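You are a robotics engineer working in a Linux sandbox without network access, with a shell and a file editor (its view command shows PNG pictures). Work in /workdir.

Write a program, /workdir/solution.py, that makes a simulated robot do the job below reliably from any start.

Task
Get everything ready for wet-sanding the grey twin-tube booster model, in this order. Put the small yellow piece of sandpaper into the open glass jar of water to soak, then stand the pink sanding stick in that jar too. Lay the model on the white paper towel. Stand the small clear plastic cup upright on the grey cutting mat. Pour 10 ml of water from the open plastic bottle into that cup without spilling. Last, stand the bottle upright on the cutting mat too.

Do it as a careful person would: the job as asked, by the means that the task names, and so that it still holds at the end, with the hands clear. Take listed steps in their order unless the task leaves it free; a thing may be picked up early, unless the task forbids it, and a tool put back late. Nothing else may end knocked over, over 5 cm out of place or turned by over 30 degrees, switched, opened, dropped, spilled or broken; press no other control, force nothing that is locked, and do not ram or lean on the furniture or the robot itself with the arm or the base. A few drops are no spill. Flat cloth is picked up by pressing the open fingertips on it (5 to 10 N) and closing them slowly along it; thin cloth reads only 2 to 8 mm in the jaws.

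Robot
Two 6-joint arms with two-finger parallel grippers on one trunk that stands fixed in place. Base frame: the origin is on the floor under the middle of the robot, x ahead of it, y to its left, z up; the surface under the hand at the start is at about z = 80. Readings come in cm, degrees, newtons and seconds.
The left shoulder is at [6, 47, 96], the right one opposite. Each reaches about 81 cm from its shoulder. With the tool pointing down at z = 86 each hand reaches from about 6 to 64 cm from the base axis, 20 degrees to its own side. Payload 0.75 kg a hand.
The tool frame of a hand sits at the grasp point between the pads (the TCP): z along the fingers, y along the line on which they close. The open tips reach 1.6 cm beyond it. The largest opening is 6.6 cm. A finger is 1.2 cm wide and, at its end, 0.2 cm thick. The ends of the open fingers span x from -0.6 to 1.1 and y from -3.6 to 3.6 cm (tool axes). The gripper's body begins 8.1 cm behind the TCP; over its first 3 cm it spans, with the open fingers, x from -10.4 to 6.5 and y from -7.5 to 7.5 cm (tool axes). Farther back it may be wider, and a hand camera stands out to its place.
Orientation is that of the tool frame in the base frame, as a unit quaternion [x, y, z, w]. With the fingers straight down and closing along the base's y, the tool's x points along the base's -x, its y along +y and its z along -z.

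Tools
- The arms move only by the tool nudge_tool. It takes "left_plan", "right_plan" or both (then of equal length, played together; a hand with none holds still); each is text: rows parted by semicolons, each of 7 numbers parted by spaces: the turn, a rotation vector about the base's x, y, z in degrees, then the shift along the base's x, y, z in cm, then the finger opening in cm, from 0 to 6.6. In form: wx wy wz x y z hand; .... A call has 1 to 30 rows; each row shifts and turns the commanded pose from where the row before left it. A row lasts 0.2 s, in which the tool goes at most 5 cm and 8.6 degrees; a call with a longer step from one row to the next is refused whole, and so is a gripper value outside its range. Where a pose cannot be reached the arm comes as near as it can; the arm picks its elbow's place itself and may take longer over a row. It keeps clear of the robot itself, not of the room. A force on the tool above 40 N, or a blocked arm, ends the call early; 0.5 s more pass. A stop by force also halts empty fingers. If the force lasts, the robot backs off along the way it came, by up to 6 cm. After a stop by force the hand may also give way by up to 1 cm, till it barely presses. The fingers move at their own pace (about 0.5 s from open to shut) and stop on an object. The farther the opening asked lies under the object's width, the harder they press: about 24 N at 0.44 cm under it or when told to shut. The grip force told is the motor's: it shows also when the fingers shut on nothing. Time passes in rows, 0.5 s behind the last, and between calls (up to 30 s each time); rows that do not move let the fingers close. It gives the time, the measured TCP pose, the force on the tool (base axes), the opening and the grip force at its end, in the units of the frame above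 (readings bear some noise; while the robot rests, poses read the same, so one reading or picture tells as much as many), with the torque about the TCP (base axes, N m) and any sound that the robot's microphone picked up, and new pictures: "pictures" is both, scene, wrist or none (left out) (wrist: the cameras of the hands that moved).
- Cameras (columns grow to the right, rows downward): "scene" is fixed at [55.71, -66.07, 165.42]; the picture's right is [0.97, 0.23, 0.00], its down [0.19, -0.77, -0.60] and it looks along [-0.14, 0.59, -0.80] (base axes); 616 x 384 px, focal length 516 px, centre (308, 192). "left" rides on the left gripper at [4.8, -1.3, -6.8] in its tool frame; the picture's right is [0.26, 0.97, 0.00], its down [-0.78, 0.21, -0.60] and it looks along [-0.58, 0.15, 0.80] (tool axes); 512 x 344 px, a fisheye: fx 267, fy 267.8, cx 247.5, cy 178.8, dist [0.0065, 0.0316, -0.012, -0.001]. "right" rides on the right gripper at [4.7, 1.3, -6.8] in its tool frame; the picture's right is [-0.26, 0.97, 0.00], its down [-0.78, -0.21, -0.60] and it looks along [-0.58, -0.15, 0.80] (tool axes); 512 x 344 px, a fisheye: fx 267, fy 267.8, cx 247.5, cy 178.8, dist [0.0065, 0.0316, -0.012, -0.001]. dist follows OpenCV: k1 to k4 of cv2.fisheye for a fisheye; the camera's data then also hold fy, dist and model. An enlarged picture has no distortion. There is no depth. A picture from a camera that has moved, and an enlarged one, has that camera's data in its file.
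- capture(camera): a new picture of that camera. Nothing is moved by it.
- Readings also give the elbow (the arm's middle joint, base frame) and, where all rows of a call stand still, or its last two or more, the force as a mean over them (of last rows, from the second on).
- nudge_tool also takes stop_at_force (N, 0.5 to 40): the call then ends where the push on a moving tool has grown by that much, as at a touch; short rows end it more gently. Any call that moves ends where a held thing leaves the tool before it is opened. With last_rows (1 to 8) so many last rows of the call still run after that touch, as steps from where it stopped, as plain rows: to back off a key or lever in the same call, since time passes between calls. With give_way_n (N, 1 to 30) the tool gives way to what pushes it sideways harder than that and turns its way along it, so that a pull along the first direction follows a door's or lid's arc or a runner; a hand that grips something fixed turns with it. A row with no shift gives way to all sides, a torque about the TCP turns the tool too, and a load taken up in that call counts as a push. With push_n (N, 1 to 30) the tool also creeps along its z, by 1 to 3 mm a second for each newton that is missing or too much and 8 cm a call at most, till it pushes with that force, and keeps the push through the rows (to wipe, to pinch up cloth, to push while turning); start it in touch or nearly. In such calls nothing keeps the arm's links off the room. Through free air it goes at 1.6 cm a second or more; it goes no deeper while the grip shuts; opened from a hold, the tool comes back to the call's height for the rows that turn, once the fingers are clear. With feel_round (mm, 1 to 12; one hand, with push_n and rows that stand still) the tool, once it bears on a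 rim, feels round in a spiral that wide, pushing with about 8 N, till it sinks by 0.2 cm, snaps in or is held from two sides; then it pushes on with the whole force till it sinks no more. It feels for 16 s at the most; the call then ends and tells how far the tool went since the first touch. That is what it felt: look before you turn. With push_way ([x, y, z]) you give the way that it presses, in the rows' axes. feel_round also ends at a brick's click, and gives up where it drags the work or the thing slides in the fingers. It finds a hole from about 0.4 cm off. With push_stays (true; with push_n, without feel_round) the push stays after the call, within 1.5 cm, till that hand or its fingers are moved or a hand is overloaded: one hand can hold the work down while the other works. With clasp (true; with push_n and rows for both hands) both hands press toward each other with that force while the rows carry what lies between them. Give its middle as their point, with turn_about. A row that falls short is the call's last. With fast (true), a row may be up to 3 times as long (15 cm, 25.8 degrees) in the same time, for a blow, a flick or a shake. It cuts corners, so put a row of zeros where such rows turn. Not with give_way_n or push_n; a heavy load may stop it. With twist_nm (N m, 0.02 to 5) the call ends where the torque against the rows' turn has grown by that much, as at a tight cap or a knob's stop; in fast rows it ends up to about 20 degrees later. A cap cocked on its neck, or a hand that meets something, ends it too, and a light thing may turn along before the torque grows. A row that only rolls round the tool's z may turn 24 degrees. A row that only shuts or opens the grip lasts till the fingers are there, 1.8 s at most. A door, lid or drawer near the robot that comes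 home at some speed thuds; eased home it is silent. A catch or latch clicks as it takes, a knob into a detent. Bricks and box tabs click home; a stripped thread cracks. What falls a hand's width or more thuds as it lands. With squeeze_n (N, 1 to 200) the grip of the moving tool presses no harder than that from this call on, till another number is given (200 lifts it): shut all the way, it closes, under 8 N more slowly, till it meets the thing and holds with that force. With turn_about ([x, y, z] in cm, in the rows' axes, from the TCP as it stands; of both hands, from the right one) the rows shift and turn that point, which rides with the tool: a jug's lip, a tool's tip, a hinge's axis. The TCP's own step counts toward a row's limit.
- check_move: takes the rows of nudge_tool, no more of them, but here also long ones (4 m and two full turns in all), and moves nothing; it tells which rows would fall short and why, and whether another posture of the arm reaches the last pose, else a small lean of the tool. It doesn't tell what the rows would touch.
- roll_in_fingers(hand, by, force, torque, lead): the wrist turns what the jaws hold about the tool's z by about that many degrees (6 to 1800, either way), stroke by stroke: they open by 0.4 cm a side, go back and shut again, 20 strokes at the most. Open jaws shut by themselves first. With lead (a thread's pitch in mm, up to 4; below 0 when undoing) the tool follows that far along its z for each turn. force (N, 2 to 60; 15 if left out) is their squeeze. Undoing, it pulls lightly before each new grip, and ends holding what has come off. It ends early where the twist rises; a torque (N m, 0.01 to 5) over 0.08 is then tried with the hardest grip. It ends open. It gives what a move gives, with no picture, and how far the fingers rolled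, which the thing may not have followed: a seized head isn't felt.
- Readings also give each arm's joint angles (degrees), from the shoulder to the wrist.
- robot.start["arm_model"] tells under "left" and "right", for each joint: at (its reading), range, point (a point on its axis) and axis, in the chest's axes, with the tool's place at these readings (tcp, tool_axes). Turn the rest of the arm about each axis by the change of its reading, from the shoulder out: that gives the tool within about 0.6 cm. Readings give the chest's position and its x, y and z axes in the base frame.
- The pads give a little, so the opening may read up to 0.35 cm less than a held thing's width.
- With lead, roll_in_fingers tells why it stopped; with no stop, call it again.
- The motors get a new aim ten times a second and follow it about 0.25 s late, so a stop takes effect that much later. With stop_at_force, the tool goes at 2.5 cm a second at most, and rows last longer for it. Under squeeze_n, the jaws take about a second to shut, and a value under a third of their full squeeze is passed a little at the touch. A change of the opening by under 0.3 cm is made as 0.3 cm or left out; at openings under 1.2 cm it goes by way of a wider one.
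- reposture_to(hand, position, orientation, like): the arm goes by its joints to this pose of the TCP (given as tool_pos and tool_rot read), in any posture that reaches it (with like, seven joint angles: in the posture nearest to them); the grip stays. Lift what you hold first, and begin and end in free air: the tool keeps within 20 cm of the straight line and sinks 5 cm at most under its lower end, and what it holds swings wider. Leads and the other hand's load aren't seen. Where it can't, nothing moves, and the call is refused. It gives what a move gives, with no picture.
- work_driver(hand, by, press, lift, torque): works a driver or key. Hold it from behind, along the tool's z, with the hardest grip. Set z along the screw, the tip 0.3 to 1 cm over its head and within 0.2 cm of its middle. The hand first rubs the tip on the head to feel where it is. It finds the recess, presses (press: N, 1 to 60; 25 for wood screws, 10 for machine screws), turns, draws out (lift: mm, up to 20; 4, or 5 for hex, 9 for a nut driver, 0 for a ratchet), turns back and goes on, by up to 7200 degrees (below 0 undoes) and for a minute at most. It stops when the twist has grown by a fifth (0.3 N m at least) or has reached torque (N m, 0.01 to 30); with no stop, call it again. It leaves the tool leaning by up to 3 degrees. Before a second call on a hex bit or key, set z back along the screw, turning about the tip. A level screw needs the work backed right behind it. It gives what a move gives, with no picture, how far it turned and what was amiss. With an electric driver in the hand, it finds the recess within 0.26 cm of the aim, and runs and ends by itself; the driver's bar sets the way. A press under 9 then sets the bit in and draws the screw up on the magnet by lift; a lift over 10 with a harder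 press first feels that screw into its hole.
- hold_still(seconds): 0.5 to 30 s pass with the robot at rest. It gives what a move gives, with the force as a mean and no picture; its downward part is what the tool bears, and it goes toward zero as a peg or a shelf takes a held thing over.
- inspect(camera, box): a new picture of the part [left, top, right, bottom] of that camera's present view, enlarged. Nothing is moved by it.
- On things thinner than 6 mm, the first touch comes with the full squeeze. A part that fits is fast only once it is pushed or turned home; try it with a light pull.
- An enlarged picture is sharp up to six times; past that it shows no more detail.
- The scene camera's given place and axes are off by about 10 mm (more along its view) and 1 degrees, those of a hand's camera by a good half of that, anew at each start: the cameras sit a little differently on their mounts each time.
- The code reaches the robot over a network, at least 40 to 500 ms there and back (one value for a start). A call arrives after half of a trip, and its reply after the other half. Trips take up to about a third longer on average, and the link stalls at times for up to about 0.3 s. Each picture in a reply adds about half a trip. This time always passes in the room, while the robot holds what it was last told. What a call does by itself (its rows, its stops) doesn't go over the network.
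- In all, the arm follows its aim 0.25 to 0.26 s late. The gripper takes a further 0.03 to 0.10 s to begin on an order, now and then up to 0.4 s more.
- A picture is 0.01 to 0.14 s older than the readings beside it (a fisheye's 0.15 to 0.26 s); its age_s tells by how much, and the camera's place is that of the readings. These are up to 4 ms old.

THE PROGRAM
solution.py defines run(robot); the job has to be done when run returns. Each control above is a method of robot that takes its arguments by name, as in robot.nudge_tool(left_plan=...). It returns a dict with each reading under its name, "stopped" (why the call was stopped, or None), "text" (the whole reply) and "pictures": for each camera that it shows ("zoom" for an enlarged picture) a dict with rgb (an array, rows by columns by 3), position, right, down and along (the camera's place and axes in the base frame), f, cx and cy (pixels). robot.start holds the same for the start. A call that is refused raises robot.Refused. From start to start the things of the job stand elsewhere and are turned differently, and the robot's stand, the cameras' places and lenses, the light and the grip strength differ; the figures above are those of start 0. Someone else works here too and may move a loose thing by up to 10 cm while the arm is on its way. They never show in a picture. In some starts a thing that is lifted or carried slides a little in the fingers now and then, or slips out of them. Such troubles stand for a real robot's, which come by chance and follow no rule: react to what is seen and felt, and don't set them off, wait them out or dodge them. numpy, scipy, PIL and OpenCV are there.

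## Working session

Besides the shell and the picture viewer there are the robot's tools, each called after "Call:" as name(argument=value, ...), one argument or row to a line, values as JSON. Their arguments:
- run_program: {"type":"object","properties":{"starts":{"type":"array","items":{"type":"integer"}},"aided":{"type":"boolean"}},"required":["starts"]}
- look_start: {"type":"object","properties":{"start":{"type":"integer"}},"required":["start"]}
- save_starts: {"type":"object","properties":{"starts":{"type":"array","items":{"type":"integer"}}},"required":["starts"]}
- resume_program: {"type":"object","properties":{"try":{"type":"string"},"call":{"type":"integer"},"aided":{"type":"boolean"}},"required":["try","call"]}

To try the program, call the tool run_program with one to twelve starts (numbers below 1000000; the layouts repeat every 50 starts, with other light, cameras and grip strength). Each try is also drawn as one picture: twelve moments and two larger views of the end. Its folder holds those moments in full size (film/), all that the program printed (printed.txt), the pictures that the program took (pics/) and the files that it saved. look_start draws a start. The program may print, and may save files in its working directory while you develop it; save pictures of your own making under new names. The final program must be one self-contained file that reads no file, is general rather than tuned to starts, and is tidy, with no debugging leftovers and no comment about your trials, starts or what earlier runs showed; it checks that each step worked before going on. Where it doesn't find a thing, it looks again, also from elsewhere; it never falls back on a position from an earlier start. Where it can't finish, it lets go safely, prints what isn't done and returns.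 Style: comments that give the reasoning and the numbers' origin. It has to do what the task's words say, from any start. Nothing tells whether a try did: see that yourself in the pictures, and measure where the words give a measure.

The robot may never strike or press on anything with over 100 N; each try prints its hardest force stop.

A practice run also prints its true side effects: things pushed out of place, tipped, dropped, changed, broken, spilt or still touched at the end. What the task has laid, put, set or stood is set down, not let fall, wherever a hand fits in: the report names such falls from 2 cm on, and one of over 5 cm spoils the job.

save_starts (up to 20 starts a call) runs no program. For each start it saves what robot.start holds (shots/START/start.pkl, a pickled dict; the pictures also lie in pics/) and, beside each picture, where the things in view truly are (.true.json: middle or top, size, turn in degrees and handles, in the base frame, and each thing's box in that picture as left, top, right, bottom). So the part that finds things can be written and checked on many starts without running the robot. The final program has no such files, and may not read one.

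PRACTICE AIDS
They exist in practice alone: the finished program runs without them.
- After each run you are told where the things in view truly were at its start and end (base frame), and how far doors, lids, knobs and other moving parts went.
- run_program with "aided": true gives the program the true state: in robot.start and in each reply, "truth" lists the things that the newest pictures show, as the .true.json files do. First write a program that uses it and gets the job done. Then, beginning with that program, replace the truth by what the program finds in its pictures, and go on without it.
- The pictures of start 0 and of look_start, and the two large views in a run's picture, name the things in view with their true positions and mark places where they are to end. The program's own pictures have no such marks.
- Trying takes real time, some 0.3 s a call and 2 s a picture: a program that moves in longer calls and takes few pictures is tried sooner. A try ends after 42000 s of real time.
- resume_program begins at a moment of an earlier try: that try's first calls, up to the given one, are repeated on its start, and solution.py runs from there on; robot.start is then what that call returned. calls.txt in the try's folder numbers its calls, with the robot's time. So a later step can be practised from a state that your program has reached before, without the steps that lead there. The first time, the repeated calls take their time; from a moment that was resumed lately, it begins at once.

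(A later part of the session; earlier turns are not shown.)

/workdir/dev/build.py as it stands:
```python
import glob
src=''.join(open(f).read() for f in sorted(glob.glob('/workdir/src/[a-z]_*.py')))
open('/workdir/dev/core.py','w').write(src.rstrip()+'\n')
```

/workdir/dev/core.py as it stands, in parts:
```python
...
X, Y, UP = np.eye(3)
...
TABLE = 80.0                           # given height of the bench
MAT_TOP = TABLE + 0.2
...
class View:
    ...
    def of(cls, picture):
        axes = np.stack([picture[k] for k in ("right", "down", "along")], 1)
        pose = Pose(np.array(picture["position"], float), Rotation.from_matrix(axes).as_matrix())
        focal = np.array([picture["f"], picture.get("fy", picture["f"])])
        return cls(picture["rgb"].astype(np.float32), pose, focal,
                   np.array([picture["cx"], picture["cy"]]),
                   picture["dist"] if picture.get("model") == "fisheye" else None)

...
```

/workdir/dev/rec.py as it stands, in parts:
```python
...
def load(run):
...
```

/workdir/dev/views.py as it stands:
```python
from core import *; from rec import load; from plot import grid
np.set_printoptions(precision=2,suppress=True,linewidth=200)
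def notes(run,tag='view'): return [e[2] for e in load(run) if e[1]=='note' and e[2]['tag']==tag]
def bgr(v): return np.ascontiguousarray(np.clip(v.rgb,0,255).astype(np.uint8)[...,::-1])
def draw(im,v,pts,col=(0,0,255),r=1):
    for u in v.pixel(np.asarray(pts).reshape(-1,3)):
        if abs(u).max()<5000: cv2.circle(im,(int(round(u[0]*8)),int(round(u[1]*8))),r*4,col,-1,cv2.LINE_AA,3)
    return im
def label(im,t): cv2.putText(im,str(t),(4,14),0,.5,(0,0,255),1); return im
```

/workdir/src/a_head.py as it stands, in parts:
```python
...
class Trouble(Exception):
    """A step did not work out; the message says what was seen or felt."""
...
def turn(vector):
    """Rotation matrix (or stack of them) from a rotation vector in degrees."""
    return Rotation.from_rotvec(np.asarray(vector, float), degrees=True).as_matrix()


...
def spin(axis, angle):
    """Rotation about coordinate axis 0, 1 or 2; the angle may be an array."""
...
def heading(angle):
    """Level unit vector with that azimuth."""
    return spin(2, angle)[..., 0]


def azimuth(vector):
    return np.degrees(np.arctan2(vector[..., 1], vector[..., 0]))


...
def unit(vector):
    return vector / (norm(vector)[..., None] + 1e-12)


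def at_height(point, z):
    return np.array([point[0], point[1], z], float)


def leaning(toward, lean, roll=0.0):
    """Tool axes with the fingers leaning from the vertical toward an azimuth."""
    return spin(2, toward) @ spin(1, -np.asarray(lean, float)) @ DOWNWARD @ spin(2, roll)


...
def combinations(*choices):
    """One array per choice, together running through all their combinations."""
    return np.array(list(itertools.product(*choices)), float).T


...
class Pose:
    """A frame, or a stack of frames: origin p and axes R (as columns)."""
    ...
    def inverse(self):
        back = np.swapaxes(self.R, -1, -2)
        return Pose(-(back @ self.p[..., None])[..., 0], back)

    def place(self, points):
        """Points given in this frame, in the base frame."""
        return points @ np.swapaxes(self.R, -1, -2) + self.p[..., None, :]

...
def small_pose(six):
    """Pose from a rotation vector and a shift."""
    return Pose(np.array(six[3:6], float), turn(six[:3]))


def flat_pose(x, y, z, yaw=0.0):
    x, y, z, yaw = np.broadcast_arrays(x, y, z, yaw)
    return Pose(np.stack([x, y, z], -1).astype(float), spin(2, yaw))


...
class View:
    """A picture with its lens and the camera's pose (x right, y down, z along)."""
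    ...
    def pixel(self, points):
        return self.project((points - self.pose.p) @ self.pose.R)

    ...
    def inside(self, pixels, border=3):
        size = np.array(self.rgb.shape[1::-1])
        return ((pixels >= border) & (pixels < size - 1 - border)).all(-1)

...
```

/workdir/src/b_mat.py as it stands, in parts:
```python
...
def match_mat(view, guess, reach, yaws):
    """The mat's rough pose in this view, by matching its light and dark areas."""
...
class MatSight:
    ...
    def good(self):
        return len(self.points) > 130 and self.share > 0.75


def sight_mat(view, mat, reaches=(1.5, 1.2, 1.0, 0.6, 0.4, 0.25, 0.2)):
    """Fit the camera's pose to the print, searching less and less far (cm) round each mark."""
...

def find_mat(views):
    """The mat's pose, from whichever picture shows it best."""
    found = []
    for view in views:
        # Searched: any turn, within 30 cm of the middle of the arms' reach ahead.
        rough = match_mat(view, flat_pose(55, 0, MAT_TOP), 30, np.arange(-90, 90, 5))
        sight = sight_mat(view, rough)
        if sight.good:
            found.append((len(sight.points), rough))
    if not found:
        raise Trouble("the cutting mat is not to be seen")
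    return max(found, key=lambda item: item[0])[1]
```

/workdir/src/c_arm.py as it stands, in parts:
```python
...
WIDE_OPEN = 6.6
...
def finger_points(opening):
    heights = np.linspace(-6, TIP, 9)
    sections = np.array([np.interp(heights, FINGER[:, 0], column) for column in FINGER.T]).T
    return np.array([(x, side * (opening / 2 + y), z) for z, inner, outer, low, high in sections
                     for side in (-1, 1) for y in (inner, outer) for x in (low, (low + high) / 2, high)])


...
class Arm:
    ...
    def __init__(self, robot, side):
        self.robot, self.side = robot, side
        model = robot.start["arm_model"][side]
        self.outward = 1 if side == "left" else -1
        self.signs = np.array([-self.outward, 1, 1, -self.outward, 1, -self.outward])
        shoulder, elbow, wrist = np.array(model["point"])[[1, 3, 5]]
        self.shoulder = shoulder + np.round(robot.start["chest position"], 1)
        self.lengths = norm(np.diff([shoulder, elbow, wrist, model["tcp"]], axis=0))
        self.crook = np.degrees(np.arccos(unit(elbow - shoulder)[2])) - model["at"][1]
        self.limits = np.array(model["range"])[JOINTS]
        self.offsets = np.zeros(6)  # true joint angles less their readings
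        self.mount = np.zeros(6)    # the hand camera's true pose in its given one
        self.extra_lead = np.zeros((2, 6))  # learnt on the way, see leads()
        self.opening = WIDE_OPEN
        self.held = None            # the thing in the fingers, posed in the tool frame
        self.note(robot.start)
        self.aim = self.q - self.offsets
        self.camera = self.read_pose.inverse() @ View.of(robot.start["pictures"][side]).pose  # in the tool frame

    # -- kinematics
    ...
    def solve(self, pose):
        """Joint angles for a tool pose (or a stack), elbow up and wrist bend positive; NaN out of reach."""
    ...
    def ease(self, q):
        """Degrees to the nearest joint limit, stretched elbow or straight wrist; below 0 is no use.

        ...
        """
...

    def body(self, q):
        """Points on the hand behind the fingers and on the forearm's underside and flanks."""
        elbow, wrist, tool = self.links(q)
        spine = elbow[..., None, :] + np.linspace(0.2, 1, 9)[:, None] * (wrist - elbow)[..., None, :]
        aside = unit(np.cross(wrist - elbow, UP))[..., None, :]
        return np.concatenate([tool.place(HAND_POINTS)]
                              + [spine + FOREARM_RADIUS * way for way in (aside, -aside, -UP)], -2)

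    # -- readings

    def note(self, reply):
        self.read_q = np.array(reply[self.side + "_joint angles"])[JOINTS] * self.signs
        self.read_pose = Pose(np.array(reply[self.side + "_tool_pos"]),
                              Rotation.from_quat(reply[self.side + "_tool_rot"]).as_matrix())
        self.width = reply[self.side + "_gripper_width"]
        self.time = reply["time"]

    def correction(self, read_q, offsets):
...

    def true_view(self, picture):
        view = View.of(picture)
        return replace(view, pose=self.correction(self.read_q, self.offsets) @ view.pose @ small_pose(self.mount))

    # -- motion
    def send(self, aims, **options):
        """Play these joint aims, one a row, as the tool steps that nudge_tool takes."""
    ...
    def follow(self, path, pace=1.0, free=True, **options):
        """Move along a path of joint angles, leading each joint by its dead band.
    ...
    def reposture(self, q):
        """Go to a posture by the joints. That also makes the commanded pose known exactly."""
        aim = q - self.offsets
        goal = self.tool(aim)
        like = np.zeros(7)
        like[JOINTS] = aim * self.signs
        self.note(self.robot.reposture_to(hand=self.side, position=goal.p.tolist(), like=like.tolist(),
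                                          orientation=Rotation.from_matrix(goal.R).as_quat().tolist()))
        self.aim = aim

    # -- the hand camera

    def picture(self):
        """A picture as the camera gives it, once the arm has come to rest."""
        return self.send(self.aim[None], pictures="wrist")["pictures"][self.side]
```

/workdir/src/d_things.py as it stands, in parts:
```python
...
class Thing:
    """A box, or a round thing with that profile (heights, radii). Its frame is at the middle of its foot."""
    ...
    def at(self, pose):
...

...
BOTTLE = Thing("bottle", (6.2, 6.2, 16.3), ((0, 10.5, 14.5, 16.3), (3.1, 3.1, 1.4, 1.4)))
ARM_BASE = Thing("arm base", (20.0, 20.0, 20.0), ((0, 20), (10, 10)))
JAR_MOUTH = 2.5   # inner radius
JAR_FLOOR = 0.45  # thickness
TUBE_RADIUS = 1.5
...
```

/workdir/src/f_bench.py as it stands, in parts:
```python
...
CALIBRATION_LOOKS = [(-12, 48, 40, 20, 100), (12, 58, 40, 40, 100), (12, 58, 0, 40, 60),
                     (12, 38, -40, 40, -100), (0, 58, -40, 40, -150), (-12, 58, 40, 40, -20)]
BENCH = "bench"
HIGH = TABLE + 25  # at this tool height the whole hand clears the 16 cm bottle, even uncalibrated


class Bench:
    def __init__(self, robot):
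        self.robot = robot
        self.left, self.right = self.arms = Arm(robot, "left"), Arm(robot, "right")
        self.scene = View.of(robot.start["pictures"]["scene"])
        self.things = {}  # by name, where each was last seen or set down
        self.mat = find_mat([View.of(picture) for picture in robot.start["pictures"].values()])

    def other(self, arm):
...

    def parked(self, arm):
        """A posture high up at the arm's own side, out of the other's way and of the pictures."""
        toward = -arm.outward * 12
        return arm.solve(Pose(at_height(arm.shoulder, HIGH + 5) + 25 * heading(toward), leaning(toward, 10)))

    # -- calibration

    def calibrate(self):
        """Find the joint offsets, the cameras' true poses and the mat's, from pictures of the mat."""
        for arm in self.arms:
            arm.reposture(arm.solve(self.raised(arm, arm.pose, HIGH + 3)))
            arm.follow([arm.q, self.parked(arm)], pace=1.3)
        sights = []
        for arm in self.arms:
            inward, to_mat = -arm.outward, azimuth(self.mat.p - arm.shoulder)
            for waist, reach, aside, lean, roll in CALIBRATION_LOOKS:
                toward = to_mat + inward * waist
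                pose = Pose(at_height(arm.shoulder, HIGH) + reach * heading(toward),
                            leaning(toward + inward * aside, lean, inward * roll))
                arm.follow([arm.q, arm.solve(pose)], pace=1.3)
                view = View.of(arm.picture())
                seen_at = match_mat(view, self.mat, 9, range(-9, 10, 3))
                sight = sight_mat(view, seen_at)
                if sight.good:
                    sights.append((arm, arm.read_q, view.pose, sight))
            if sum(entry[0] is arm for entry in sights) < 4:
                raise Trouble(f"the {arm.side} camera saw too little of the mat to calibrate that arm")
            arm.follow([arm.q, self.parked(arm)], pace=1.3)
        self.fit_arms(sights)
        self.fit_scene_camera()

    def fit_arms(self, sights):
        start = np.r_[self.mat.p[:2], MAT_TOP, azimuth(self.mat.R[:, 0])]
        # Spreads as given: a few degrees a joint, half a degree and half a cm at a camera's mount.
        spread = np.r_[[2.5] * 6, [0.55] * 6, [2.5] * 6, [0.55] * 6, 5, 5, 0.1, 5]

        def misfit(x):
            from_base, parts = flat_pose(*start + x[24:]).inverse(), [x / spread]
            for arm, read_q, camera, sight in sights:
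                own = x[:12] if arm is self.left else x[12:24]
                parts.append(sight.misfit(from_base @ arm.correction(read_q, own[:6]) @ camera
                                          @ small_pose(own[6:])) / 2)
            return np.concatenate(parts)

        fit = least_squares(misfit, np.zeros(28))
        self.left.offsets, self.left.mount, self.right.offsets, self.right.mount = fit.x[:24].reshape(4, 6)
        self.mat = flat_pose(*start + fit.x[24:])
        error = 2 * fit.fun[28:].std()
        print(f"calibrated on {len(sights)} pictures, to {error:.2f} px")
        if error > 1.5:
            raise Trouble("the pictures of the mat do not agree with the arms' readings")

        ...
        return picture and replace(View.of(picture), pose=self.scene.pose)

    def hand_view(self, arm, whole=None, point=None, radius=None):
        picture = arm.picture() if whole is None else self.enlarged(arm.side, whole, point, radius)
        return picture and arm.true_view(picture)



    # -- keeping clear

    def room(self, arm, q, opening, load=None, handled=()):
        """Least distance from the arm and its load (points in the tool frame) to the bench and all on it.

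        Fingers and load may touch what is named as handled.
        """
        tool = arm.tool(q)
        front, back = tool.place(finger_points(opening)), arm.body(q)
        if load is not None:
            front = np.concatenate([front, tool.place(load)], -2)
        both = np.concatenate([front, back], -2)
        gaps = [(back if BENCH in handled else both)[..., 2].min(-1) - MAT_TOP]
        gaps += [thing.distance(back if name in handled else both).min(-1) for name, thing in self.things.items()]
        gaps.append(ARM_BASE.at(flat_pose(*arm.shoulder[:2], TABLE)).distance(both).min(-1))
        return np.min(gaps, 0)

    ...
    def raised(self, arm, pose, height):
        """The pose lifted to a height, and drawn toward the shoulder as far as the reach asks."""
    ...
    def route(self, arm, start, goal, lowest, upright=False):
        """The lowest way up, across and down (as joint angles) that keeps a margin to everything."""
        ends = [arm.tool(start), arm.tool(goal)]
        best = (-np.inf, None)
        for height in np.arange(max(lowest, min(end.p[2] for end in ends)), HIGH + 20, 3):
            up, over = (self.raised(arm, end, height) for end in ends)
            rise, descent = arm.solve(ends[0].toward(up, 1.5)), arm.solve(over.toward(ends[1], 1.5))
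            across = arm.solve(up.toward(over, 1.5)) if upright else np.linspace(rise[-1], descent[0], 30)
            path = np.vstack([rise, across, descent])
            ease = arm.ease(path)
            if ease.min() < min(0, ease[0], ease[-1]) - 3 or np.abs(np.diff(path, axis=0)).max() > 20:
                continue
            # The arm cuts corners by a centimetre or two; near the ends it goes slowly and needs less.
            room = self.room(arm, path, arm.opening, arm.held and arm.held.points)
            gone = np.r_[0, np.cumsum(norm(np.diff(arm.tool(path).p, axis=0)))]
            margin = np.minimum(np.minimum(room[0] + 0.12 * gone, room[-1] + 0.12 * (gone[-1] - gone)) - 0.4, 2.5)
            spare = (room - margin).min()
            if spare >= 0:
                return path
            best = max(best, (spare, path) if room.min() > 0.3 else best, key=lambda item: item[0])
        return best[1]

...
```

View /workdir/dev/m.png

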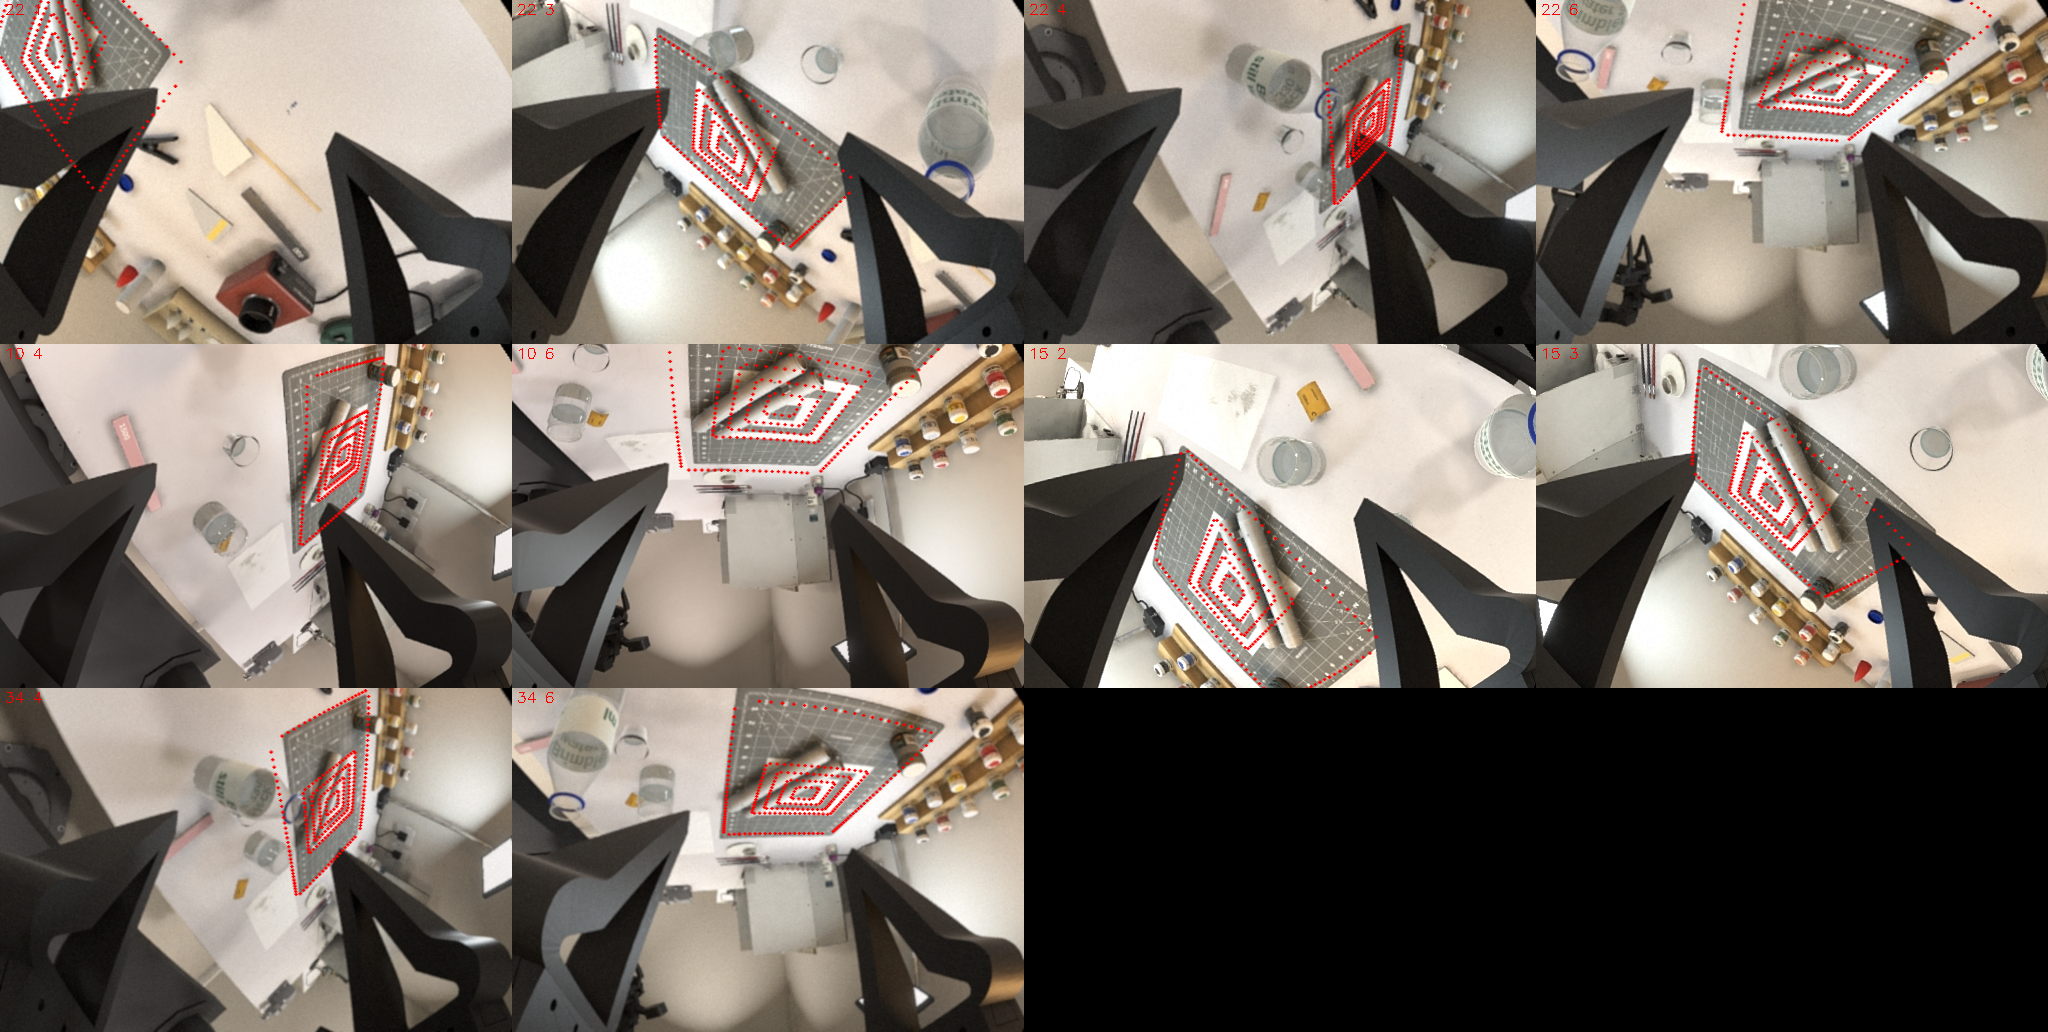

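```bash
cd /workdir && python3 - <<'E'
p='src/b_mat.py'; s=open(p).read()
s=s.replace("return len(self.points) > 130 and self.share > 0.75","return len(self.points) > 130 and self.share > 0.8")
a=s.index('def find_mat')
s=s[:a]+'''def seek_mat(view, mat):
    """As sight_mat, for a camera whose pose may be off by several centimetres and degrees."""
    level = unit(np.cross(mat.p - view.pose.p, UP))
    for nod in (0, -3, 3, -6, 6):
        nodded = replace(view, pose=Pose(view.pose.p, turn(nod * level) @ view.pose.R))
        sight = sight_mat(nodded, match_mat(nodded, mat, 10, range(-9, 10, 3)))
        if sight.good:
            break
    return sight


'''+s[a:]
open(p,'w').write(s)

p='src/d_things.py'; s=open(p).read()
s=s.replace('''ARM_BASE = Thing("arm base", (20.0, 20.0, 20.0), ((0, 20), (10, 10)))
''','''ARM_BASE = Thing("arm base", (20.0, 20.0, 20.0), ((0, 20), (10, 10)))
STAND = Thing("robot's stand", (60.0, 120.0, 3.4), None, flat_pose(-10.7, 0, TABLE))  # its top is above the bench
''')
open(p,'w').write(s)

p='src/c_arm.py'; s=open(p).read()
s=s.replace('''        self.camera = self.read_pose.inverse() @ View.of(robot.start["pictures"][side]).pose  # in the tool frame
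''','''        self.lens = View.of(robot.start["pictures"][side])
        self.camera = self.read_pose.inverse() @ self.lens.pose  # in the tool frame
''')
s=s.replace('''    # -- readings
''','''    def outline(self, q):
        """Points on hand, fingers, forearm and load, for one posture or a stack."""
        tool = self.tool(q)
        parts = [self.body(q), tool.place(finger_points(WIDE_OPEN))]
        return np.concatenate(parts + ([tool.place(self.held.points)] if self.held else []), -2)

    # -- readings
''')
s=s.replace('''    def true_view(self, picture):
        view = View.of(picture)
        return replace(view, pose=self.correction(self.read_q, self.offsets) @ view.pose @ small_pose(self.mount))
''','''    def true_view(self, view, read_q=None):
        """A picture of the hand camera, posed as the calibration says."""
        correction = self.correction(self.read_q if read_q is None else read_q, self.offsets)
        return replace(view, pose=correction @ view.pose @ small_pose(self.mount))
''')
a=s.index('    # -- the hand camera')
s=s[:a]+'''    def rest(self, **options):
        """Let the arm come to rest, as a picture lags the readings."""
        return self.send(self.aim[None], **options)

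    def picture(self):
        return View.of(self.rest(pictures="wrist")["pictures"][self.side])
'''
s+='\n\n'
open(p,'w').write(s)

p='src/f_bench.py'; s=open(p).read()
a=s.index('    def parked'); b=s.index('    def fit_arms')
s=s[:a]+'''    def parked(self, arm):
        """A posture high up at the arm's own side, out of everything's way, its camera on the work area."""
        return arm.solve(Pose(np.array([18, 33 * arm.outward, HIGH + 11]), leaning(-56 * arm.outward, 30)))

    # -- calibration

    def calibrate(self):
        """Find the joint offsets, the cameras' true poses and the mat's, from pictures of the mat."""
        for arm in self.arms:
            arm.reposture(arm.solve(self.raised(arm, arm.pose, HIGH + 3)))
            arm.follow([arm.q, self.parked(arm)], pace=1.3)
        looks = []
        for arm in self.arms:
            inward, to_mat = -arm.outward, azimuth(self.mat.p - arm.shoulder)
            for waist, reach, aside, lean, roll in CALIBRATION_LOOKS:
                toward = to_mat + inward * waist
                pose = Pose(at_height(arm.shoulder, HIGH) + reach * heading(toward),
                            leaning(toward + inward * aside, lean, inward * roll))
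                arm.follow([arm.q, arm.solve(pose)], pace=1.3)
                view = arm.picture()
                looks.append([arm, arm.read_q, view, seek_mat(view, self.mat)])
            arm.follow([arm.q, self.parked(arm)], pace=1.3)
        # What the first fit tells helps to make out the mat in the pictures that were left.
        for _ in range(2):
            self.fit_arms([look for look in looks if look[3].good])
            for look in looks:
                if not look[3].good:
                    look[3] = seek_mat(look[0].true_view(look[2], look[1]), self.mat)
        error = self.fit_arms([look for look in looks if look[3].good])
        counts = [sum(look[0] is arm and look[3].good for look in looks) for arm in self.arms]
        print(f"calibrated on {counts[0]} + {counts[1]} pictures, to {error:.2f} px")
        if min(counts) < 4 or error > 1.5:
            raise Trouble("the pictures of the mat were not good enough to calibrate the arms")
        self.fit_scene_camera()

'''+s[b:]
s=s.replace('''    def fit_arms(self, sights):
''','''    def fit_arms(self, looks):
''').replace('''            for arm, read_q, camera, sight in sights:''','''            for arm, read_q, view, sight in looks:''').replace("own[:6]) @ camera\n","own[:6]) @ view.pose\n")
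a=s.index('        error = 2 * fit.fun[28:].std()'); b=s.index('    # -- keeping clear')
s=s[:a]+'''        return 2 * np.sqrt(np.sum(fit.fun[28:] ** 2) / max(len(fit.fun) - 28, 1))

    def fit_scene_camera(self):
        """Its given pose is 1 cm and 1 degree off. If it does not see the mat well, it is done without."""
        picture = self.robot.capture(camera="scene")["pictures"]["scene"]
        rough = seek_mat(View.of(picture), self.mat)
        if not rough.good:
            self.scene = None
            return
        self.scene = replace(self.scene, pose=self.mat @ rough.view.pose)
        sights = [sight_mat(half, self.mat, (0.3, 0.15)) for side in (-1, 1)
                  for half in self.close_ups(self.mat.p + side * 11 * self.mat.R[:, 1], 15, [SCENE])]
        fit = least_squares(lambda x: np.concatenate([s.misfit(rough.view.pose @ small_pose(x))
                                                      for s in sights + [rough]]), np.zeros(6))
        self.scene = replace(self.scene, pose=self.mat @ rough.view.pose @ small_pose(fit.x))

    # -- pictures

    def close_ups(self, point, radius, cameras):
        """Enlarged pictures of a ball round a point, from those of these cameras that have it in view."""
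        views = []
        for camera in cameras:
            whole = self.scene if camera is SCENE else replace(camera.lens, pose=camera.pose @ camera.camera)
            if whole is None or not whole.inside(whole.pixel(point), -15):
                continue
            sight = unit(point - whole.pose.p)
            across = unit(np.cross(whole.pose.R.T[:2], sight))
            pixels, size = whole.pixel(point + radius * np.vstack([across, -across])), whole.rgb.shape[1::-1]
            low, high = np.clip(pixels.min(0), 0, size), np.clip(pixels.max(0), 0, size)
            if (high - low).min() >= 16:
                reply = self.robot.inspect(camera="scene" if camera is SCENE else camera.side,
                                           box=[int(v) for v in (*low, *high)])
                view = View.of(reply["pictures"]["zoom"])
                views.append(replace(view, pose=whole.pose) if camera is SCENE else camera.true_view(view))
        return views

    def viewpoint(self, arm, target, slant, preference=None, obstacles=None):
        """A posture from which the arm's camera sees a point from above, between the open fingers.

        The line of sight is to lie about that far from the vertical. preference(bearing) gives the cost of each
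        azimuth of the camera from the point; obstacles are further points to keep clear of.
        """
        way, lean, roll, ahead, distance = combinations(range(0, 360, 15), range(0, 61, 10), range(0, 360, 20),
                                                        (18, 32, 46), (22, 27, 33))
        axes = leaning(way, lean, roll)
        sight = (axes @ spin(1, -ahead))[..., 2]  # the camera looks toward the tool's -x
        poses = Pose(target - distance[:, None] * sight - axes @ arm.camera.p, axes)
        postures = arm.solve(poses)
        cost = (np.abs(np.degrees(np.arccos(-sight[:, 2])) - slant) / 25 + (distance - 22) / 40
                + np.abs(postures - arm.q).max(1) / 400 + (preference(azimuth(-sight)) if preference else 0))
        some = np.argsort(np.where(arm.ease(postures) > 3, cost, np.inf))[:1200]
        comfort = self.comfort(arm, [(poses[some], WIDE_OPEN, None, ())])
        if obstacles is not None:
            free = comfort > 0
            gaps = cKDTree(obstacles).query(arm.outline(postures[some[free]]), distance_upper_bound=6)[0].min(1)
            comfort[free] = np.minimum(comfort[free], (gaps - 2.5) / 3)
        k, worth = best_option(comfort, cost[some])
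        if worth < IMPOSSIBLE:
            raise Trouble(f"the {arm.side} camera cannot get a view from above")
        return postures[some[k]]

'''+s[b:]
s=s.replace('''BENCH = "bench"
''','''BENCH, SCENE = "bench", "scene"
CLUTTER = 1.4       # the small tools that lie about are no higher than this
IMPOSSIBLE = -8     # worths below this mark what cannot be done
''')
s=s.replace('''class Bench:''','''def best_option(comfort, cost):
    """Index and worth of the best option."""
    worth = np.where(comfort > 0, comfort - cost, IMPOSSIBLE - 1)
    return worth.argmax(), worth.max()


class Bench:''')
s=s.replace('''        gaps = [(back if BENCH in handled else both)[..., 2].min(-1) - MAT_TOP]
''','''        gaps = [(back if BENCH in handled else both)[..., 2].min(-1) - TABLE - CLUTTER + 1]
''')
s=s.replace('''        gaps.append(ARM_BASE.at(flat_pose(*arm.shoulder[:2], TABLE)).distance(both).min(-1))
''','''        gaps += [part.distance(both).min(-1) for part in (STAND, ARM_BASE.at(flat_pose(*arm.shoulder[:2], TABLE)))]
''')
s=s.replace('''        best = (-np.inf, None)
''','''        best, other = (-np.inf, None), cKDTree(self.other(arm).outline(self.other(arm).q))
''')
s=s.replace('''            room = self.room(arm, path, arm.opening, arm.held and arm.held.points)
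''','''            room = np.minimum(self.room(arm, path, arm.opening, arm.held and arm.held.points),
                              other.query(arm.outline(path), distance_upper_bound=6)[0].min(1) - 1.5)
''')
open(p,'w').write(s)
E
python3 dev/build.py; cd dev; cat > q6.py <<'E'
from views import *
import glob,time
for run in sorted(glob.glob('/workdir/runs/008_*')):
    L=load(run); st=L[0][3]; t0=time.process_time()
    mat=find_mat([View.of(p) for p in st['pictures'].values()]); out=[]
    for e in L[1:]:
        if e[1]=='nudge_tool' and e[2].get('pictures')=='wrist' and len(out)<12:
            g=seek_mat(View.of(list(e[3]['pictures'].values())[0]),mat); out.append('%d%s'%(len(g.points),'' if g.good else '!'))
    print(run[-7:],' '.join(out),round(time.process_time()-t0))
import pickle
bad=[]
for s in range(35):
    st=pickle.load(open(f'/workdir/shots/{s}/start.pkl','rb'))
    try: mat=find_mat([View.of(p) for p in st['pictures'].values()])
    except Trouble: bad.append((s,'nomat')); continue
    g=seek_mat(View.of(st['pictures']['scene']),mat)
    if not g.good or g.share<.85: bad.append((s,len(g.points),round(g.share,2)))
print(bad)
E
python3 q6.py
```

```text
start10 294 415 367 269 424 349 262 445 333 305 470 237 3
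start11  1
start15 266 444 418 281 408 389 360 371 362 277 469 271 3
start17 217 421 410 277 375 411 356 386 363 287 489 274 3
_start2 255 442 366 94! 422 394 301 429 369 326 472 279 3
start22 88! 359 332 62! 330 377 4
start25 286 458 389 268 440 378 332 403 408 330 472 285 3
start34 262 301 309 79! 356 366 292 455 408 389 479 299 3
_start4 282 394 355 60! 393 379 261 466 352 361 495 258 3
_start7 251 371 324 64! 380 364 293 441 365 343 494 272 3
[]
```

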